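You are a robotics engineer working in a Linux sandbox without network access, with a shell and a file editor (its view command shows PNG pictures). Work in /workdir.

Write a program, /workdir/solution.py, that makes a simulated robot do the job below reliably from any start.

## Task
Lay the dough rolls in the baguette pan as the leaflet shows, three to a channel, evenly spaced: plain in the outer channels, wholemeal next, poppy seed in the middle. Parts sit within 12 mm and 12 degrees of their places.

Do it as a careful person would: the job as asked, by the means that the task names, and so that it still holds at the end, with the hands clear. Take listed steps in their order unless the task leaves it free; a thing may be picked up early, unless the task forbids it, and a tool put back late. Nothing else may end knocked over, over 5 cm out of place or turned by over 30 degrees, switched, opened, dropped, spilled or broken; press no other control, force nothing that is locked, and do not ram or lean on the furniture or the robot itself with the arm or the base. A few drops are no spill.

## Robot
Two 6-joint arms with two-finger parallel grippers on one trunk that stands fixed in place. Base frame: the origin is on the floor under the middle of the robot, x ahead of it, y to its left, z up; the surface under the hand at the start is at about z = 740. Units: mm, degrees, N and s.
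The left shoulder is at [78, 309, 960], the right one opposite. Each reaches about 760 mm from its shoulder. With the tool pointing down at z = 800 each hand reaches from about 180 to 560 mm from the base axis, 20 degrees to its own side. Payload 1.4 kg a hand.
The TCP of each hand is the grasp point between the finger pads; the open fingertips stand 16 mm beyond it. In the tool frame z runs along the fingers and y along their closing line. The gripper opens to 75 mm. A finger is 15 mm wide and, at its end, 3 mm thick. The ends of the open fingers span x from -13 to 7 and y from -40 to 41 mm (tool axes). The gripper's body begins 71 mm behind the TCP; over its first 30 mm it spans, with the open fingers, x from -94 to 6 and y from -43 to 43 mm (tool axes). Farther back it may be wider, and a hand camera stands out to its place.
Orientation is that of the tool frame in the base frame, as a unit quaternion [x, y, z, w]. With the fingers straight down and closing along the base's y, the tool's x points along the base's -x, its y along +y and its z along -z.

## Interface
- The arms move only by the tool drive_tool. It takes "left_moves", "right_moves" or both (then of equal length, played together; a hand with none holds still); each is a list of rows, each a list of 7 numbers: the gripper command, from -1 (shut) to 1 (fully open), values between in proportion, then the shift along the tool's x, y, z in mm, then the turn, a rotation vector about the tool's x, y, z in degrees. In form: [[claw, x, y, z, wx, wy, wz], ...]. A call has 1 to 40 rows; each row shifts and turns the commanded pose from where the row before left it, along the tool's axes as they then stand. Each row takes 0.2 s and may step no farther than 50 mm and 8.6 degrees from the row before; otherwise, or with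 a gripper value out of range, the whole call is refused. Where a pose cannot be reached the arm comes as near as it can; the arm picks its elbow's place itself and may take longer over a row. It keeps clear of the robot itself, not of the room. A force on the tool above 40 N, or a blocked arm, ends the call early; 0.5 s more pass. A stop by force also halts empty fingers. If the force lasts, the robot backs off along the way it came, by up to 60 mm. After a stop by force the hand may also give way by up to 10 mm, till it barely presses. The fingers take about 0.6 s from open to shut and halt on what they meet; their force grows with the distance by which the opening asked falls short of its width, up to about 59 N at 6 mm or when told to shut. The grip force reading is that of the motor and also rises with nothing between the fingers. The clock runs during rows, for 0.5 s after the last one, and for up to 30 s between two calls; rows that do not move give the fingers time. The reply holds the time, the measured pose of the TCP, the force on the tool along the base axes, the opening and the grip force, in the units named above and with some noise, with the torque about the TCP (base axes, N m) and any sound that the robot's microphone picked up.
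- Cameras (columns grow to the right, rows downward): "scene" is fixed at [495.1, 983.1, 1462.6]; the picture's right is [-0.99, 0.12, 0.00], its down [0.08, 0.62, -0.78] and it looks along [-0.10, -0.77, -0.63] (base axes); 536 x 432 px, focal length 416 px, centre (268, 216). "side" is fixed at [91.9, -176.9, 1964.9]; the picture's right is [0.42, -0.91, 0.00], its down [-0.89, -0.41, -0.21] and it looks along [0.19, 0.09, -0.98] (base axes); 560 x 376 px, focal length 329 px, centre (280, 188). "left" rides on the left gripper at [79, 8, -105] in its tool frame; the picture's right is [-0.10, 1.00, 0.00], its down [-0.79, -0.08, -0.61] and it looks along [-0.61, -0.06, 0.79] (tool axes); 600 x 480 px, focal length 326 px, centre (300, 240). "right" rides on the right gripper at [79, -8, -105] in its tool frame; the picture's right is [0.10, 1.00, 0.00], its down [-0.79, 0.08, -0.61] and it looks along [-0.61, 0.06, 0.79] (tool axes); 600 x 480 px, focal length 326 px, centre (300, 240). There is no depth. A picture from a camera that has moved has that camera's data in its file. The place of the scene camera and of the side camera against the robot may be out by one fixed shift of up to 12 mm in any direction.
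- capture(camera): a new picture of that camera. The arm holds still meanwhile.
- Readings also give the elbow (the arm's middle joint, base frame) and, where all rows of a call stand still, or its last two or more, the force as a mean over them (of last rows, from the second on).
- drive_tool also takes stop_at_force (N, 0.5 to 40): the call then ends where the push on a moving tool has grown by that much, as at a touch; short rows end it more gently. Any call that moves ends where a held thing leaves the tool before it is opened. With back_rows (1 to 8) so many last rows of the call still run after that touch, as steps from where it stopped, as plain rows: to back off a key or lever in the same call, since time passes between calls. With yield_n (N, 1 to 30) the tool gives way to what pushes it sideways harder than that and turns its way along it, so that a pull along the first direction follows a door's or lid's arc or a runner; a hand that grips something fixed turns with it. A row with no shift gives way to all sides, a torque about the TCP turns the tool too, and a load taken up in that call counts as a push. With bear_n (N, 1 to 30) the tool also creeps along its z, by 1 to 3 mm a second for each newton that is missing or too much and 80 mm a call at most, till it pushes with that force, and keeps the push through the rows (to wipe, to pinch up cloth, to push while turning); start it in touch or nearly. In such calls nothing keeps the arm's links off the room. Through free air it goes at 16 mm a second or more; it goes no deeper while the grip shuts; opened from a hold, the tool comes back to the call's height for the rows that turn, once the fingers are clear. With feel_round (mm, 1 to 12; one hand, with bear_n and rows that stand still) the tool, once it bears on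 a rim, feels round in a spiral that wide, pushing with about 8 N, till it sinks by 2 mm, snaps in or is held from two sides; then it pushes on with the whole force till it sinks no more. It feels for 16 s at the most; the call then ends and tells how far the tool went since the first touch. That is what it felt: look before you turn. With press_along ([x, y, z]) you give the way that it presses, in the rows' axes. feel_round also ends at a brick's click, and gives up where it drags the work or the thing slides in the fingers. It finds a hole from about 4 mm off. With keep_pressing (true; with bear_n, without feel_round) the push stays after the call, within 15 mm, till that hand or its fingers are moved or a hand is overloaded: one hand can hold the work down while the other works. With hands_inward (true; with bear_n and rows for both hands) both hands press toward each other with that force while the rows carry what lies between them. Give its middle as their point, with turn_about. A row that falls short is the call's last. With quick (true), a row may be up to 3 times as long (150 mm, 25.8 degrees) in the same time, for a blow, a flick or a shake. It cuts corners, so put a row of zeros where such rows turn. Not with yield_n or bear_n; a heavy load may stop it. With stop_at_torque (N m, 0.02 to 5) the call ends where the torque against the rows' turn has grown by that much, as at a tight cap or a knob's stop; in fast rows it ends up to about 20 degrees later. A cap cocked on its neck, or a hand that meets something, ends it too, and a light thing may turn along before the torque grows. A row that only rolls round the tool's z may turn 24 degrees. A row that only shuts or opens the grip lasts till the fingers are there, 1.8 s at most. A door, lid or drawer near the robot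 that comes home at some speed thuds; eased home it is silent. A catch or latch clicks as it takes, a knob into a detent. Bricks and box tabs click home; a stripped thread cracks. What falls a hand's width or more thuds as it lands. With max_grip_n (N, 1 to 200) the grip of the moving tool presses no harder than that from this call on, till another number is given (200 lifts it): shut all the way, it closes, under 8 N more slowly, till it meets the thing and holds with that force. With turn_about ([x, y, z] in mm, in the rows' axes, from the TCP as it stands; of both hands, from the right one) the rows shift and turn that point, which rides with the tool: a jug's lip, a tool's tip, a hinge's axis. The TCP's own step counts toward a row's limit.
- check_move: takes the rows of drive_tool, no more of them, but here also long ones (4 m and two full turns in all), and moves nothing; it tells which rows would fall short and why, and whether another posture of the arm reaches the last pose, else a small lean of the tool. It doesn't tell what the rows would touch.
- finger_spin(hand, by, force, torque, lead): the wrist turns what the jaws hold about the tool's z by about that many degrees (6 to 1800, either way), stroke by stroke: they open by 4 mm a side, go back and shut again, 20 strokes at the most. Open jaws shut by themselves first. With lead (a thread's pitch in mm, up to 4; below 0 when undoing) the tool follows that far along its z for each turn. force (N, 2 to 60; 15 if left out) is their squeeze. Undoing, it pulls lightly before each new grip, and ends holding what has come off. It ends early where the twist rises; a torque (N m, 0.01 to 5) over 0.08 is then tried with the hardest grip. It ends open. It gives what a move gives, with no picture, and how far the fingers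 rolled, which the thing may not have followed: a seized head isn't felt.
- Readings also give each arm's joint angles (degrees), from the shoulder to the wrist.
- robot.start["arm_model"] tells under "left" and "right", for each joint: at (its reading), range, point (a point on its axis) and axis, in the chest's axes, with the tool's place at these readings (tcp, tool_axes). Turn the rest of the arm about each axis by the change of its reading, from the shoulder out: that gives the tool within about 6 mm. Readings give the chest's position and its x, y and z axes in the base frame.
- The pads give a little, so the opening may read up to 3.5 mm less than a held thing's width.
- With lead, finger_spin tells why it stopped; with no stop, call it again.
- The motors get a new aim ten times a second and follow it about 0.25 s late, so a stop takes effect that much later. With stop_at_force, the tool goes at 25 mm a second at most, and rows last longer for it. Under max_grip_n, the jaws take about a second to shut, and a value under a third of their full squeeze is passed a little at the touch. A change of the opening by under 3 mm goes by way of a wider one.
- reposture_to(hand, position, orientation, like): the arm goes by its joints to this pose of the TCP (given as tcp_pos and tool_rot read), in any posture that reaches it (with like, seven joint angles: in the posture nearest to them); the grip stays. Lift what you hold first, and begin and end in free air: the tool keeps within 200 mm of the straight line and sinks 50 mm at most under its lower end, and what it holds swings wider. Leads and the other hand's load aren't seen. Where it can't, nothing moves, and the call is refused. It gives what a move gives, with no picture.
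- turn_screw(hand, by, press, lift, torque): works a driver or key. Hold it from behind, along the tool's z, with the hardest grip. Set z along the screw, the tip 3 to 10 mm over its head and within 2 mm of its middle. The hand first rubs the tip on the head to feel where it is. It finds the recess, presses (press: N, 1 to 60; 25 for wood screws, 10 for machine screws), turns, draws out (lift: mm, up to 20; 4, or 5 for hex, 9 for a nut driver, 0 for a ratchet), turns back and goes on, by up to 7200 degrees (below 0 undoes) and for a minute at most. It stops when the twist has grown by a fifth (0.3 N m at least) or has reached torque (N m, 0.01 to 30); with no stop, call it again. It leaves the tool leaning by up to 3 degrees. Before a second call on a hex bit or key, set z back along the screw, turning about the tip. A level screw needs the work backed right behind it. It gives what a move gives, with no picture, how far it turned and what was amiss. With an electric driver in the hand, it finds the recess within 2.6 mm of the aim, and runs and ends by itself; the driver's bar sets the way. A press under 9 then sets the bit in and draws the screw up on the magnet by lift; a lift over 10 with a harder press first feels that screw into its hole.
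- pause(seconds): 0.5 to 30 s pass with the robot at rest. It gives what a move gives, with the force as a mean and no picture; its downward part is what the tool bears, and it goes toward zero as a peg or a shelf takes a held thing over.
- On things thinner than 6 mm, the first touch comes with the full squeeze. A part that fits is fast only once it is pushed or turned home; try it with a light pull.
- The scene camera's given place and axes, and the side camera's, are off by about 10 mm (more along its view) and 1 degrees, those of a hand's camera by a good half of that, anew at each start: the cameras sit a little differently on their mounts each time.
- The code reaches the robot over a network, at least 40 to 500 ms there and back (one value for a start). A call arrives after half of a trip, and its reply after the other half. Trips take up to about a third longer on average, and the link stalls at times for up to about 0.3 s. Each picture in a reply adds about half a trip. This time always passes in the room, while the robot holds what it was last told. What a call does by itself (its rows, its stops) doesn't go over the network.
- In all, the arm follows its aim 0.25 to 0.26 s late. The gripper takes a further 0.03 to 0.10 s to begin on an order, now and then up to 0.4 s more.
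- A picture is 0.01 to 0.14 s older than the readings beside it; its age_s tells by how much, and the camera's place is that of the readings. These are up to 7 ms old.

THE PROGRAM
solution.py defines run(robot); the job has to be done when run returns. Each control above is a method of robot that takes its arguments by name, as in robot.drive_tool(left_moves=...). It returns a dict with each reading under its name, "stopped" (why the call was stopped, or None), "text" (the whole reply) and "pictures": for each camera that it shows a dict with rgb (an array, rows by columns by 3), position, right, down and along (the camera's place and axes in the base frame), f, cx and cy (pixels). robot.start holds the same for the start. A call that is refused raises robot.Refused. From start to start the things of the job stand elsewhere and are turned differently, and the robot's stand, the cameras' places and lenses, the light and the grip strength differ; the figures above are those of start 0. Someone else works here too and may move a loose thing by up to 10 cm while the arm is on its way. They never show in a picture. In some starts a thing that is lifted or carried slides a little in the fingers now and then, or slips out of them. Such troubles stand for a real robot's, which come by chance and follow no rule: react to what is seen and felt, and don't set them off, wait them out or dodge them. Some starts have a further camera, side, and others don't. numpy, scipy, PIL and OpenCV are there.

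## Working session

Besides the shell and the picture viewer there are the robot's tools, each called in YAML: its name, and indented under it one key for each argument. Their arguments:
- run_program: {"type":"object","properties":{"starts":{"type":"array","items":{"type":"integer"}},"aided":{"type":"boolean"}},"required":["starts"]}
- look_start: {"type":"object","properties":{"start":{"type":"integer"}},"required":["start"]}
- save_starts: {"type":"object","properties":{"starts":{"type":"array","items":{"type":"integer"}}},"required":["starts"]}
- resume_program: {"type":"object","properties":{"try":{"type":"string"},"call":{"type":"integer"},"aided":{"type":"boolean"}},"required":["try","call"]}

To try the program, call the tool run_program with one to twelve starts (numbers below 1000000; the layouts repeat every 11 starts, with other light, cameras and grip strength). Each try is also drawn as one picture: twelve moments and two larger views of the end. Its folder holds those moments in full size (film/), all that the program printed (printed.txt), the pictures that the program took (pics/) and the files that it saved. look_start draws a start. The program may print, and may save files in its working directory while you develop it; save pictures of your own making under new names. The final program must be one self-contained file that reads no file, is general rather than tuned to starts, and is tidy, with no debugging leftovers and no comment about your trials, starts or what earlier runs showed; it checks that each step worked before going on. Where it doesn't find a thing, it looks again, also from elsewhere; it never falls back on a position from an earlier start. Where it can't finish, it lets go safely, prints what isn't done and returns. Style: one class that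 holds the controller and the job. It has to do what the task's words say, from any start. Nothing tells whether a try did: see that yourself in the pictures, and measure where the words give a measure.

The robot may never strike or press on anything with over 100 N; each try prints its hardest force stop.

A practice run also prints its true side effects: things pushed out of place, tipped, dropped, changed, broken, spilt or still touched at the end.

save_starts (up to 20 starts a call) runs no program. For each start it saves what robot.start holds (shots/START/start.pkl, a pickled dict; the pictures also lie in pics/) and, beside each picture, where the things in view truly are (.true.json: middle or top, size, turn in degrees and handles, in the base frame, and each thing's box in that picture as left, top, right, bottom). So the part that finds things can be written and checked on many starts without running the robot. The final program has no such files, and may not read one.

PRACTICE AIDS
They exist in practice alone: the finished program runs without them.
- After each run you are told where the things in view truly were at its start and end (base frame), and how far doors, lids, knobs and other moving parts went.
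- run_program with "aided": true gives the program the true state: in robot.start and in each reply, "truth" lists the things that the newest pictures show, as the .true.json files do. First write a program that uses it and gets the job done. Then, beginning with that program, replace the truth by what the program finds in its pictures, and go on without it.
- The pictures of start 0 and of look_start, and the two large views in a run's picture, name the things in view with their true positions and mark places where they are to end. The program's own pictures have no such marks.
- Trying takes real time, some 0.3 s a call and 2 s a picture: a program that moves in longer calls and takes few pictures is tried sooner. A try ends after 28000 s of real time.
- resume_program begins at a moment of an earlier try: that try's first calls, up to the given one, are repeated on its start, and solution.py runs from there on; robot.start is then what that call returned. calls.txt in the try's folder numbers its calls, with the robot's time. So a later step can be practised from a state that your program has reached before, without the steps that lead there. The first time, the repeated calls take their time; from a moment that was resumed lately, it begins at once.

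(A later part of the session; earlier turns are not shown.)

```bash
cd /workdir && cat src/geo.py src/vis.py src/shapes.py src/edge.py src/find.py
```

```text
from contextlib import suppress
from itertools import product
from types import SimpleNamespace

import cv2
import numpy as np
from scipy.optimize import linear_sum_assignment
from scipy.spatial.transform import Rotation

X, Y, Z, YAW, PITCH, TILT = range(6)
DEG = np.pi / 180

# The arms. Joints: swing, shoulder, elbow, wrist pitch, wrist yaw, tool roll.
SIDES = {"left": 1.0, "right": -1.0}
SHOULDER = np.array([60.0, 300.0, 960.0])
SHOULDER_OUT, UPPER_ARM, FOREARM, WRIST, TOOL = 20.0, 264.0, (-60.0, 0.0, 245.0), 74.0, (44.0, 0.0, 166.3)
JOINT_LOW = np.array([-140, -80, 21, -84, -80, -110]) * DEG
JOINT_HIGH = np.array([140, 112, 170, 84, 80, 110]) * DEG
ELBOW, STEADY_ELBOW = 2, 33 * DEG
JOINT_PLAY = np.array([0.25, 0.3, 1.0, 0.8, 0.6, 0.87]) * DEG
LOADED_PLAY = np.array([0, 1.7, 0, 0.25, 0, 0]) * DEG


def shift(x=0.0, y=0.0, z=0.0):
    """Pure translations as 4 x 4 poses; like all the geometry here it broadcasts over arrays."""
    x, y, z = np.broadcast_arrays(x, y, z)
    pose = np.zeros(x.shape + (4, 4)) + np.eye(4)
    pose[..., X, 3], pose[..., Y, 3], pose[..., Z, 3] = x, y, z
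    return pose


def spin(axis, angle):
    """Pure rotations about a coordinate axis."""
    pose = np.zeros(np.shape(angle) + (4, 4)) + np.eye(4)
    i, j = (axis + 1) % 3, (axis + 2) % 3
    pose[..., i, i] = pose[..., j, j] = np.cos(angle)
    pose[..., j, i], pose[..., i, j] = np.sin(angle), -np.sin(angle)
    return pose


def pose_from(values):
    """The pose for [x, y, z, yaw, pitch, roll]."""
    x, y, z, yaw, pitch, roll = np.moveaxis(np.asarray(values, float), -1, 0)
    return shift(x, y, z) @ spin(Z, yaw) @ spin(Y, pitch) @ spin(X, roll)


def values_of(pose):
    return np.r_[pose[:3, 3], Rotation.from_matrix(pose[:3, :3]).as_euler("ZYX")]


def carry(pose, points):
    return points @ np.swapaxes(pose[..., :3, :3], -1, -2) + pose[..., None, :3, 3]


def step_between(start, end):
    """Shift and rotation vector (degrees) from one pose to another, in the axes of the first."""
    step = np.linalg.inv(start) @ end
    return np.r_[step[:3, 3], Rotation.from_matrix(step[:3, :3]).as_rotvec(degrees=True)]


def blend(start, end, share):
    step = step_between(start, end) * share
    pose = shift(*step[:3])
    pose[:3, :3] = Rotation.from_rotvec(step[3:], degrees=True).as_matrix()
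    return start @ pose


def pointing_down(yaw=0.0, lean=0.0, pitch=0.0):
    """The tool turned by yaw from straight down, then leant about its x and pitched about its y."""
    return spin(Z, yaw) @ spin(Y, np.pi) @ spin(X, lean) @ spin(Y, pitch)


def forward(hand, joints):
    q = np.moveaxis(joints, -1, 0)
    return (shift(*SHOULDER * [1, SIDES[hand], 1]) @ spin(Z, q[0]) @ shift(SHOULDER_OUT) @ spin(Y, q[1])
            @ shift(z=UPPER_ARM) @ spin(Y, q[2]) @ shift(*FOREARM) @ spin(Y, q[3]) @ shift(z=WRIST)
            @ spin(X, q[4]) @ spin(Z, q[5]) @ shift(*TOOL))


def inverse(hand, pose):
    """The joints for tool poses, NaN where the arm is too short."""
    x, y, z = np.moveaxis((pose @ shift(*-np.array(TOOL)))[..., :3, 3] - SHOULDER * [1, SIDES[hand], 1], -1, 0)
    swing = np.arctan2(y, x)
    m = spin(Z, -swing) @ pose
    pitch = np.arctan2(m[..., 0, 2], m[..., 2, 2]) % (2 * np.pi)
    out, up = np.hypot(x, y) - SHOULDER_OUT - WRIST * np.sin(pitch), z - WRIST * np.cos(pitch)
    fore = np.linalg.norm(FOREARM)
    cosine = (out ** 2 + up ** 2 - UPPER_ARM ** 2 - fore ** 2) / (2 * UPPER_ARM * fore)
    bend = np.arccos(np.where(np.abs(cosine) < 1, cosine, np.nan))
    shoulder = np.arctan2(out, up) - np.arctan2(fore * np.sin(bend), UPPER_ARM + fore * cosine)
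    elbow = bend - np.arctan2(FOREARM[X], FOREARM[Z])
    return np.stack([swing, shoulder, elbow, pitch - shoulder - elbow, -np.arcsin(np.clip(m[..., 1, 2], -1, 1)),
                     np.arctan2(m[..., 1, 0], m[..., 1, 1])], -1)


def joint_margin(joints):
    """How far the joints are from their nearest limit; negative where they are beyond it or NaN."""
    return np.nan_to_num(np.minimum(joints - JOINT_LOW, JOINT_HIGH - joints).min(-1), nan=-1.0)


def read_joints(hand, reply):
    angles, mirror = reply[hand + "_joint angles"], -SIDES[hand]
    return np.array([mirror * angles[0], angles[1], angles[3], angles[4], mirror * (angles[5] - 90),
                     mirror * angles[6]]) * DEG


def read_pose(hand, reply):
    pose = shift(*reply[hand + "_tcp_pos"])
    pose[:3, :3] = Rotation.from_quat(reply[hand + "_tool_rot"]).as_matrix()
    return pose


def rows_along(hand, path, claw, stride=45.0):
    """Rows for drive_tool that follow a list of joint sets, straight in joint space."""
    rows = []
    for start, end in zip(path, path[1:]):
        count = 1
        while True:
            poses = forward(hand, np.linspace(start, end, count + 1))
            steps = np.array([step_between(a, b) for a, b in zip(poses, poses[1:])])
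            excess = max(np.linalg.norm(steps[:, :3], axis=1).max() / stride,
                         np.linalg.norm(steps[:, 3:], axis=1).max() / 8.4)
            if excess <= 1:
                break
            count = max(count + 1, int(count * excess))
        rows += [[claw, *step] for step in steps.tolist()]
    return rows


def view_of(picture):
    """A picture made ready for measuring, with the camera's pose as the robot gives it."""
    eye = shift(*picture["position"])
    eye[:3, :3] = Rotation.from_matrix(np.array([picture[k] for k in ("right", "down", "along")]).T).as_matrix()
    return SimpleNamespace(rgb=cv2.GaussianBlur(picture["rgb"].astype(np.float32), (0, 0), 0.6), eye=eye,
                           focal=picture["f"], middle=np.array([picture["cx"], picture["cy"]]) - 0.5)


def project(view, points):
    """Pixels of points that are given in the camera's frame."""
    return points[..., :2] / np.maximum(points[..., 2:], 1.0) * view.focal + view.middle


def sample(image, pixels, outside=0):
    flat = pixels.reshape(len(pixels), -1, 2).astype(np.float32)
    if len(flat) > 30000:
        return np.concatenate([sample(image, part, outside) for part in np.array_split(pixels, 2)])
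    values = cv2.remap(image, flat, None, cv2.INTER_LINEAR, borderValue=(outside,) * 3)
    return values.reshape(pixels.shape[:-1] + image.shape[2:])


def hull_of(view, pose, piece):
    """The corners of a convex piece's outline, in its own frame, with their depths and pixels."""
    seen = carry(pose, piece)
    ahead = seen[:, Z] > 25
    if ahead.sum() < 3:
        return None
    pixels = project(view, seen[ahead])
    order = cv2.convexHull(pixels.astype(np.float32), returnPoints=False).ravel()
    return piece[ahead][order], seen[ahead][order, Z], pixels[order]


def paint(mask, pixels, rim=0):
    corners = np.round(pixels * 4).astype(np.int32)
    cv2.fillConvexPoly(mask, corners, 1, shift=2)
    if rim:
        cv2.polylines(mask, [corners], True, 1, 2 * rim, shift=2)


def stretches(hull, pitch=2.0, count=5):
    """Cuts an outline into short stretches of `count` pixels each.

    Returns each stretch's middle on the thing, and the pixels and outward normals along it."""
    corners, depths, pixels = (np.concatenate([a, a[:1]]) for a in hull)
    along = np.r_[0, np.cumsum(np.linalg.norm(np.diff(pixels, axis=0), axis=1))]
    total = max(int(along[-1] / pitch / count), 3) * count
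    at = (np.arange(total) + 0.5) * along[-1] / total
    table = np.c_[pixels, corners / depths[:, None], 1 / depths]
    table = np.stack([np.interp(at, along, column) for column in table.T], -1)
    tangents = np.roll(table[:, :2], -1, 0) - np.roll(table[:, :2], 1, 0)
    normals = tangents[:, ::-1] * [1, -1] / (np.linalg.norm(tangents, axis=1, keepdims=True) + 1e-9)
    points = (table[:, 2:5] / table[:, 5:])[count // 2::count]
    return points, table[:, :2].reshape(-1, count, 2), normals.reshape(-1, count, 2)


def cover(view, pose, pieces, hidden, rim=3):
    """Adds a thing to the mask of what is hidden; returns its pieces' outlines."""
    hulls = [hull for hull in (hull_of(view, pose, piece) for piece in pieces) if hull is not None]
    for hull in hulls:
        paint(hidden, hull[2], rim)
    return hulls


def outline(view, pose, pieces, hidden, pitch=2.0):
    """The stretches of a thing's outline, and which are in sight; the thing is then added to the mask."""
    hulls = cover(view, pose, pieces, hidden, rim=0)
    if not hulls:
        return np.zeros((0, 3)), np.zeros((0, 5, 2)), np.zeros((0, 5, 2)), np.zeros(0, bool)
    points, pixels, normals = (np.concatenate(parts) for parts in zip(*(stretches(hull, pitch) for hull in hulls)))
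    free = sample(hidden, np.round(pixels + 2 * normals), outside=1).max(1) == 0
    free &= np.all((pixels > 3) & (pixels < np.array(hidden.shape[::-1]) - 4), axis=(1, 2))
    for hull in hulls:
        paint(hidden, hull[2], rim=3)
    return points, pixels, normals, free


# ---- The things, each in its own frame. A roll's x is its axis; the pan's x runs across its channels.

TABLE = 740.0
KINDS = ("plain", "wholemeal", "poppy")
RECIPE = ("plain", "wholemeal", "poppy", "wholemeal", "plain")
PLACES_ALONG = (190.0, -190.0, 0.0)
ROLL_HALF, ROLL_WIDE, ROLL_HIGH, ROLL_ROUND, ROLL_FLAT = 80.0, 17.95, 16.7, 17.3, 13.3
PAN_HALF, PAN_BAR, PAN_RAIL, PAN_FLOOR, CHANNEL, CHANNEL_RADIUS = (204.0, 301.0), 9.0, 32.0, 6.0, 78.0, 43.0
BOARD_HALF, BOARD_TOP, BOARD_BESIDE_PAN = (237.5, 94.0), 12.0, (45.0, 440.0)
LEAFLET_FOOT, LEAFLET_HALF, LEAFLET_SLOPE, LEAFLET_TOP = 220.0, 235.0, 1.5, 320.0
PLATFORM = np.array([[-120.0, -430.0, 782.0], [153.0, 430.0, 893.0]])
GUARD_MARGIN, FLANK_FOOT, FINGER_GIVE = 14.0, 4.6, 6.0

# A finger, section by section: z in the tool frame, the two ends of its width along x, its thickness.
FINGER = np.array([[16, 3.5, -6.5, 1.2], [12, 7, -9, 2.2], [-2, 7, -21, 5], [-20, 6.5, -36, 10.2],
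                   [-52, 6, -80, 24], [-71, 2, -94, 26]])
FINGERTIP = FINGER[0, 0]


def grid(*axes):
    return np.stack(np.meshgrid(*axes, indexing="ij"), -1).reshape(-1, len(axes)).astype(float)


def span(half, count=13):
    return np.linspace(-half, half, count)


def girth(along):
    """A roll's thickness at a place along its axis, as a share of that at its middle."""
    return (1 - np.minimum(np.abs(along) / ROLL_HALF, 1) ** 2.6) ** 0.555


def roll_skin(along, wide=ROLL_WIDE, high=ROLL_HIGH):
    """Rings of points round a roll: ellipses with a flat underside."""
    around, size = np.arange(48) * np.pi / 24, girth(along)[:, None]
    return np.stack(np.broadcast_arrays(along[:, None], wide * size * np.cos(around),
                                        np.maximum(high * size * np.sin(around), -ROLL_FLAT)), -1)


def cross_sections(along, tilts):
    """Rings round a roll that lies at each of these tilts, as y and z; the soft dough flattens where it rests.

    They are taken as round, since only the flat side tells the tilt reliably."""
    _, y, z = np.moveaxis(carry(spin(X, tilts)[:, None], roll_skin(along, ROLL_ROUND, ROLL_ROUND)), -1, 0)
    return np.stack([y, np.maximum(z, -ROLL_FLAT - 1.5 * np.sin(tilts)[:, None, None] ** 2)], -1)


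def pan_height(across):
    off_middle = (across + CHANNEL / 2) % CHANNEL - CHANNEL / 2
    sheet = PAN_FLOOR + CHANNEL_RADIUS - np.sqrt(CHANNEL_RADIUS ** 2 - off_middle ** 2)
    return np.where(np.abs(across) > 2.5 * CHANNEL, PAN_RAIL, sheet)


def pan_guard(across):
    """How high fingers have to stay over the pan: its flanks stop them sooner than the bare curve would."""
    off_middle = np.abs((across + CHANNEL / 2) % CHANNEL - CHANNEL / 2)
    return np.maximum(pan_height(across), np.minimum(off_middle - FLANK_FOOT, PAN_RAIL - 1))


def over_pan(points):
    return np.all(np.abs(points[..., :2]) < PAN_HALF, axis=-1)


def behind_pan(points, eye):
    """Which points the pan hides from an eye, all in the pan's frame."""
    rays = points[:, None] + (eye - points)[:, None] * np.geomspace(0.02, 0.95, 90)[:, None]
    return (over_pan(rays) & (rays[..., Z] < pan_height(rays[..., X]) + 1.5)).any(1)


def behind_leaflet(leaflet, points, eyes):
    """For each eye, which points the leaning sheet of the leaflet hides from it."""
    points, eyes = carry(np.linalg.inv(leaflet), points), carry(np.linalg.inv(leaflet), eyes[..., None, :])
    behind, before = points @ [LEAFLET_SLOPE, 0, -1], eyes @ [-LEAFLET_SLOPE, 0, 1]
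    share = behind / np.maximum(behind + before, 1e-6)
    y, z = (points[:, axis] + share * (eyes[..., axis] - points[:, axis]) for axis in (Y, Z))
    return (behind > 0) & (before > 0) & (np.abs(y) < LEAFLET_HALF - 12) & (z < LEAFLET_TOP)


def pieces_of(kind):
    """Convex pieces, as clouds of points, that make up a thing's outline."""
    if kind in KINDS:
        return [roll_skin(ROLL_HALF * np.cos(np.linspace(0, np.pi, 41))).reshape(-1, 3)]
    if kind == "board":
        return [grid(span(BOARD_HALF[X]), span(BOARD_HALF[Y]), [0, BOARD_TOP])]
    width, length = PAN_HALF
    pieces = [grid(span(width), span(length), [0, PAN_BAR])]
    pieces += [grid([side * 2.5 * CHANNEL, side * width], span(length), [0, PAN_RAIL]) for side in (1, -1)]
    for ridge in np.arange(-1.5, 2) * CHANNEL:
        for flanks in ([-9, -1, 1, 9], [-23, -9, 9, 23]):
            corners = grid(ridge + np.array(flanks), span(length - 6))
            pieces.append(np.c_[corners, pan_height(corners[:, X])])
    return pieces


def finger_pieces(gap):
    pieces = []
    for side in (1, -1):
        rings = [np.array([[front, gap / 2, z], [front, gap / 2 + thick, z], [back, gap / 2, z],
                           [back, gap / 2 + min(thick, 2 + thick / 2), z]]) * [1, side, 1]
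                 for z, front, back, thick in FINGER]
        pieces += [np.r_[a, b] for a, b in zip(rings, rings[1:])]
    return pieces


def gripper_body(gap):
    return grid(np.linspace(-94, 6, 6), span(max(46, gap / 2 + 27), 7), [-101, -57])


def ramp(values, low, high):
    return np.clip((values - low) / (high - low), 0, 1)


def warmth_of(colour):
    return (colour[..., 0] - colour[..., 2]) / (colour.sum(-1) + 20)


def redness_of(colour):
    return 3 * (colour @ np.float32([1, -2, 1])) / (colour.sum(-1) + 20)


def edge_scores(view, kind, pixels, normals, reach):
    """How much each pixel step along the normals, from -reach to reach, looks like the rim of such a thing."""
    steps = np.arange(-reach - 9, reach + 10) + 0.4 * (kind == "poppy")
    strips = sample(view.rgb, pixels[:, :, None] + normals[:, :, None] * steps[:, None])
    colour, grain = strips.mean(1), strips.mean(-1).std(1)

    def band(values, first, last):
        return sum(values[:, 9 + step:][:, :2 * reach + 1] for step in range(first, last + 1)) / (last + 1 - first)

    def rise(values):
        return 2 * (band(values, 1, 2) - band(values, -2, -1))

    level = band(colour.mean(-1), -7, 7) / 2 + colour.mean((1, 2))[:, None] / 2 + 25
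    light, warmth = rise(colour.mean(-1)) / level, rise(colour[..., 0] - colour[..., 2]) / level
    warm_inside, warm_outside = (ramp(warmth_of(band(colour, *ends)), 0.06, 0.12) for ends in ((-9, -2), (2, 7)))
    speckled = ramp(band(grain, -9, -2) / np.minimum(level, band(colour.mean(-1), -9, -2) + 25), 0.03, 0.06)
    lighter, warmer = np.maximum(light, 0), np.maximum(warmth, 0)
    near_reds, far_reds = (redness_of(band(colour, -last, -first)) - redness_of(band(colour, first, last))
                           for first, last in ((1, 3), (2, 7)))
    if kind == "pan":
        dark_inside = ramp(band(colour.mean(-1), -5, -2) / view.grey, 1.6, 1.1)
        scores = (5 * warmer * warm_outside + lighter * np.maximum(1.5 * (reach < 10), 2.5 * dark_inside))
        scores *= 1 - 0.7 * warm_inside
    elif kind == "board":
        scores = (3 * np.maximum(light + warmth / 2, 0) + 12 * np.maximum(near_reds - 0.01, 0)) * ramp(far_reds, 0, 0.04)
        scores *= warm_inside * warm_outside
    elif kind == "fingers":
        scores = 4 * np.hypot(lighter, warmer)
    elif kind == "poppy":
        scores = speckled * (20 * np.maximum(rise(warmth_of(strips).mean(1)), 0) + 1.5 * np.abs(light)
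                             + 4 * np.maximum(-rise(grain), 0) / level)
    elif kind == "plain":
        scores = 6 * np.hypot(light, 1.5 * warmth) * (1 - 0.85 * warm_inside) * (1 - 0.8 * speckled)
    else:
        scores = (6 * np.hypot(light, 1.5 * warmth) * (0.35 + 0.65 * ramp(np.abs(far_reds), 0.01, 0.035))
                  + 20 * np.maximum(np.abs(near_reds) - 0.015, 0)) * (0.3 + 0.7 * warm_inside) * (1 - 0.8 * speckled)
    return np.log1p(scores)


def nearest_edges(scores, spread):
    """The best edge on each profile near its middle: its offset in pixels and its strength."""
    reach = scores.shape[1] // 2
    offsets = np.arange(1 - reach, reach)
    before, here, after = scores[:, :-2], scores[:, 1:-1], scores[:, 2:]
    weighted = here * (here >= before) * (here >= after) * np.exp(-0.5 * (offsets / spread) ** 2)
    rows, best = np.arange(len(scores)), weighted.argmax(1)
    before, here, after = before[rows, best], here[rows, best], after[rows, best]
    fine = np.clip((after - before) / (2 * (2 * here - before - after) + 1e-6), -0.5, 0.5)
    return offsets[best] + fine, np.where(weighted[rows, best] > 0, here, 0.0)


def likeliest_shift(scores, effects, rng):
    """Random search for the unit-normal error whose `effects` (pixels a profile) put most profiles on edges."""
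    reach = scores.shape[1] // 2
    rows = np.arange(len(scores))
    _, strengths, axes = np.linalg.svd(effects, full_matrices=False)
    axes = axes[:max(int((strengths > 0.7 * np.sqrt(len(scores))).sum()), 1)]
    effects = effects @ axes.T
    sizes = np.sqrt((effects ** 2).mean(0))
    blur = max(np.linalg.norm(sizes) / 3, 1.5)
    tries = np.r_[np.zeros((1, len(axes))), rng.normal(size=(1500, len(axes))) * 1.2]
    while True:
        soft = cv2.GaussianBlur(cv2.dilate(scores, np.ones((1, 2 * int(blur / 2) + 1))), (0, 1), blur / 2)
        soft = np.pad(soft - soft.mean(1, keepdims=True), ((0, 0), (1, 1)))
        columns = np.clip(np.round(tries @ effects.T).astype(int) + reach + 1, 0, 2 * reach + 2)
        merit = 0.4 * soft[rows, columns].sum(1) - 0.5 * (tries ** 2).sum(1)
        tries = tries[np.argsort(-merit)[:25]]
        if blur <= 1.5:
            return tries[0] @ axes
        tries = np.r_[tries, tries.repeat(24, 0) + rng.normal(size=(600, len(axes))) * np.minimum(blur / 2 / sizes, 0.6)]
        blur = max(blur * 0.6, 1.5)


# ---- Finding things anew.

def blur(image, sigma):
    return cv2.GaussianBlur(image, (0, 0), sigma)


def in_sight(view, points):
    """The pixels of points in the room, and which of them the hand does not hide."""
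    seen = carry(np.linalg.inv(view.eye), points.reshape(-1, 3)).reshape(points.shape)
    pixels = project(view, seen)
    return pixels, (sample(view.hand_mask, pixels, outside=1) == 0) & (seen[..., Z] > 30)


def find_pan(views):
    """Where between the arms the grey pan on the warm-coloured table best matches the views; None if nowhere."""
    step = 5.0
    xs, ys = np.arange(-100, 1000, step), np.arange(-800, 800, step)
    points = grid(xs, ys, [TABLE + 20]).reshape(len(xs), len(ys), 3)
    total, count = 0.0, 1e-3
    for view in views:
        pixels, visible = in_sight(view, points)
        visible &= np.linalg.norm(points - view.eye[:3, 3], axis=-1) < 600
        warmth = warmth_of(sample(blur(view.rgb, 2), pixels))
        total, count = total + visible * np.clip((warmth - 0.1) / 0.06, -1, 1), count + visible
    warm = (total / count).astype(np.float32)
    cells = grid(span(400, 161), span(400, 161), [0])
    best = []
    for yaw in np.arange(-24, 25, 3) * DEG:
        x, y, _ = carry(spin(Z, -yaw), cells).T
        on_pan = (np.abs(x) < PAN_HALF[X]) & (np.abs(y) < PAN_HALF[Y])
        around = (np.abs(x - 40) < PAN_HALF[X] + 40) & (np.abs(y) > LEAFLET_HALF) & (np.abs(y) < PAN_HALF[Y] + 60)
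        pattern = np.where(on_pan, np.where(np.abs(y) > LEAFLET_HALF, -1.0, -0.2), around)
        match = cv2.filter2D(warm, -1, pattern.reshape(161, 161).astype(np.float32), borderType=cv2.BORDER_CONSTANT)
        i, j = np.unravel_index((match * (np.abs(ys) < SHOULDER[Y])).argmax(), match.shape)
        best.append((match[i, j] / np.abs(pattern).sum(), xs[i], ys[j], yaw))
    merit, x, y, yaw = max(best)
    return shift(x, y, TABLE) @ spin(Z, yaw) if merit > 0.35 else None


def edge_field(view):
    """For each pixel, the direction of the edge there as a doubled angle, as long as that edge is distinct."""
    light = np.log(view.rgb.mean(-1) + 20)
    speckle = np.sqrt(blur((light - blur(light, 2)) ** 2, 2))
    logs = np.log(blur(cv2.medianBlur(view.rgb, 5), 1) + 20)
    layers = np.dstack([logs.mean(-1), 2.5 * (logs[..., 0] - logs[..., 2]), logs @ np.float32([4, -8, 4]), 2 * speckle])
    down, right = np.gradient(layers, axis=(0, 1))
    field = np.dstack([(down ** 2 - right ** 2).sum(-1), -2 * (right * down).sum(-1)])
    return blur(field, 1.5) / (blur((right ** 2 + down ** 2).sum(-1), 1.5)[..., None] + 0.025 ** 2)


def roll_guesses(view):
    """Poses at which a roll's outline would run along edges of the picture, best first."""
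    places = grid(np.arange(120, 900, 6), np.arange(-750, 750, 6), [TABLE + 21])
    rays = places - view.eye[:3, 3]
    ranges = np.linalg.norm(rays, axis=1)
    places = places[in_sight(view, places[:, None])[1][:, 0] & (ranges < 480) & (-rays[:, Z] > 0.5 * ranges)]
    if not len(places):
        return np.zeros((0, 4, 4))
    field, middles = edge_field(view), carry(np.linalg.inv(view.eye), places).astype(np.float32)
    along = np.array([-80, -75, -66, -54, -38, -14, 14, 38, 54, 66, 75, 80])
    rim = np.c_[np.r_[along, along[-2::-1]], 17.3 * np.r_[girth(along), -girth(along[-2::-1])]].astype(np.float32)
    guesses = []
    for yaw in np.arange(0, 180, 6) * DEG:
        axis = (np.array([np.cos(yaw), np.sin(yaw), 0]) @ view.eye[:3, :3]).astype(np.float32)
        across = np.cross(axis, middles)
        across /= np.linalg.norm(across, axis=1, keepdims=True)
        corners = project(view, middles[:, None] + rim[:, :1] * axis + rim[:, 1:] * across[:, None])
        pixels, (right, down) = (corners[:, 1:] + corners[:, :-1]) / 2, np.moveaxis(np.diff(corners, axis=1), -1, 0)
        visible = sample(view.hand_mask, pixels, outside=1) == 0
        edges = sample(field, pixels)
        fit = (edges[..., 0] * (right ** 2 - down ** 2) + edges[..., 1] * 2 * right * down) / (right ** 2 + down ** 2)
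        merit = (fit * visible).sum(1) / (visible.sum(1) + 3) * (visible.mean(1) > 0.7)
        guesses.append(np.c_[merit, places, np.full(len(places), yaw)][merit > 0.25])
    guesses = np.concatenate(guesses)
    _, x, y, z, yaw = guesses[np.argsort(-guesses[:, 0])].T
    return shift(x, y, z) @ spin(Z, yaw)


def kind_seen(view, pose, margin=0.0):
    """The kind of roll that the picture's colours show at a pose; None if it is too hidden or within the margin."""
    pixels, visible = in_sight(view, carry(pose, grid(span(52, 53), span(6, 7), [0])).reshape(53, 7, 3))
    rings = sample(view.rgb, pixels)[visible.all(1)]
    if len(rings) < 15:
        return None
    light, colour = rings.mean(-1), np.median(rings, axis=(0, 1))
    speckle = np.median(np.abs(light[3:] - light[:-3])) / (light.mean() + 10)
    brown = warmth_of(colour) + 0.25 * redness_of(colour) - 0.05 * np.log((colour.mean() + 1) / view.grey)
    if speckle > 0.08 - margin:
        return "poppy" if speckle > 0.08 + margin else None
    return "wholemeal" if brown > 0.068 + margin else "plain" if brown < 0.068 - margin else None


def roll_gap(pose, other):
    """About how much room there is between the rolls at two poses; negative where they overlap."""
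    along = span(66, 12)
    spines = [carry(p, along[:, None] * [1, 0, 0]) for p in (pose, other)]
    reach = ROLL_WIDE * (girth(along)[:, None] + girth(along))
    return (np.linalg.norm(spines[0][..., :, None, :] - spines[1][..., None, :, :], axis=-1) - reach).min((-1, -2))


def shared_length(poses, other):
    """The share of a roll's length, at each of these poses, that is over another roll."""
    x, y, _ = np.moveaxis(carry(np.linalg.inv(other) @ poses, grid(span(66, 12), [0], [0])), -1, 0)
    return ((np.abs(y) < 14) & (np.abs(x) < 66)).mean(-1)


def lies_on(upper, lower):
    return roll_gap(upper, shift(z=15) @ lower) < min(roll_gap(upper, lower), 0) - 8


def without(things, others):
    return [thing for thing in things if not any(thing is other for other in others)]


def whole_outline(sight):
    """Whether a roll's outline was found all round; a plain one has to fit well, as the pan's ridges look alike."""
    if sight.thing.kind == "plain" and (sight.found.mean() < 0.88 or np.abs(sight.misses).mean() > 240 / sight.range):
        return False
    ends = [sight.found[sight.points[:, X] * side > 45] for side in (1, -1)]
    least = np.interp(sight.found.mean(), [0.72, 0.82], [0.55, 0.25])
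    return sight.found.mean() > 0.72 and all(end.sum() >= max(2, least * len(end)) for end in ends)


def tilt_evidence(view, sight, turn):
    """The log-likelihood of each of TILTS, from where a roll's flat side shows in its outline or does not."""
    own = sight.effects[:, 6 * sight.thing.block:][:, :5]
    normals = own[:, :3] @ pose_from([0, 0, 0, *turn[:2], 0])[:3, :3]
    reach = np.einsum("ni,tnki->tnk", normals[:, 1:], cross_sections(sight.points[:, X], TILTS)).max(-1)
    reach -= np.einsum("ni,nki->nk", normals @ spin(X, turn[2])[:3, 1:3], roll_skin(sight.points[:, X])[..., 1:]).max(-1)
    scales = np.linalg.norm(normals, axis=1)
    spread = max(2.5, 2.0 * scales.mean())
    scores = edge_scores(view, sight.thing.kind, sight.pixels, sight.normals, int(2 * spread) + 4)
    misses, strengths = nearest_edges(scores, spread)
    noise = TILT_NOISE[sight.thing.kind]
    slack = np.c_[own * spreads(1.2, [0.5, 1.0, 0])[:5], np.hypot(0.5 * noise, 0.35 * scales),
                  0.6 * girth(sight.points[:, X]) * np.linalg.norm(normals[:, 1:], axis=1)] / noise
    misses, trust = (misses - reach) / noise, np.clip(strengths - 0.3, 0, 1) * 0.4
    left = misses / 4
    for _ in range(5):
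        weighted = slack * (trust / (1 + left ** 2 / 2))[..., None]
        errors = np.linalg.solve(np.eye(7) + slack.T @ weighted, np.einsum("tni,tn->ti", weighted, misses)[..., None])
        left = misses - errors[..., 0] @ slack.T
    evidence = -(trust * np.log1p(left ** 2 / 2)).sum(1) - (errors ** 2).sum((1, 2)) / 2
    evidence = np.logaddexp(evidence - evidence.max(), -7.0)
    # Slight differences may come from the light, and would add up over many views from the same side.
    return evidence - 1.3 * np.tanh(evidence / 1.5)


def tilt_prior(middle, spread, doubt):
    """A log-belief over TILTS: near the given tilt but for some doubt."""
    near = np.exp(-0.5 * (wrapped(TILTS - middle) / spread) ** 2)
    return np.log((1 - doubt) * near / near.sum() + doubt * ANY_TILT / ANY_TILT.sum())


def wrapped(angle, period=2 * np.pi):
    return (angle + period / 2) % period - period / 2


TILTS = np.arange(-180, 180, 4) * DEG
# How likely a roll is to stay lying at a tilt: small ones right themselves, and it rolls off its back onto a shoulder.
ANY_TILT = np.interp(np.abs(TILTS) / DEG, [12, 28, 128, 143, 158, 166], [0.1, 1, 1, 7, 1, 0.03])
# Where a roll may lie, in the pan's frame.
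SPOTS = grid(np.arange(-190, 400, 30), span(555, 38), [20])
SPOTS = SPOTS[(SPOTS[:, X] < LEAFLET_FOOT) | (np.abs(SPOTS[:, Y]) > LEAFLET_HALF)]
KIND_MARGIN = 0.018
TILT_NOISE = {"plain": 0.4, "wholemeal": 0.35, "poppy": 0.9}


# ---- A height map of what stands on the table.

MAP_CORNER, MAP_STEP, MAP_SHAPE = np.array([60.0, -800.0]), 1.5, (620, 1066)


def height_at(heights, points):
    cells = np.clip(np.round((points[..., :2] - MAP_CORNER) / MAP_STEP).astype(int), 0, np.array(MAP_SHAPE) - 1)
    return heights[cells[..., X], cells[..., Y]]


def stamp(heights, pose, half, profile):
    """Raises the map to profile(x, y), given in the frame of a thing at this pose, within its half sizes."""
    corners = (carry(pose, grid(span(half[X], 2), span(half[Y], 2), [0]))[:, :2] - MAP_CORNER) / MAP_STEP
    low, high = (np.clip(ends.astype(int), 0, MAP_SHAPE) for ends in (corners.min(0), corners.max(0) + 2))
    patch = heights[low[X]:high[X], low[Y]:high[Y]]
    cells = grid(np.arange(low[X], high[X]), np.arange(low[Y], high[Y])) * MAP_STEP + MAP_CORNER
    x, y = np.linalg.solve(pose[:2, :2], (cells - pose[:2, 3]).T)
    tops = np.where((np.abs(x) < half[X]) & (np.abs(y) < half[Y]), pose[Z, 3] + pose[Z, X] * x + profile(x, y), 0)
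    np.maximum(patch, tops.reshape(patch.shape), out=patch)


def roll_top(x, y):
    square = (ROLL_WIDE * girth(x)) ** 2 - y ** 2
    return np.where(square > 0, np.sqrt(np.abs(square)), -np.inf)


def resting(heights, x, y, yaw):
    """The height and pitch at which a roll comes to lie at a place, and whether the ground there is even."""
    along, slopes = span(76, 39), span(0.3, 61)
    ground = height_at(heights, carry(shift(x, y) @ spin(Z, yaw), grid(along, [-6, 0, 6], [0]))).reshape(-1, 3)
    floor = (ground - [1, 0, 1]).max(1) + np.minimum(ROLL_HIGH * girth(along), ROLL_FLAT)
    middles = (floor - slopes[:, None] * along).max(1)
    best = (middles + np.abs(slopes)).argmin()
    return middles[best], -np.arctan(slopes[best]), np.ptp(ground[5:-5]) < 2
```

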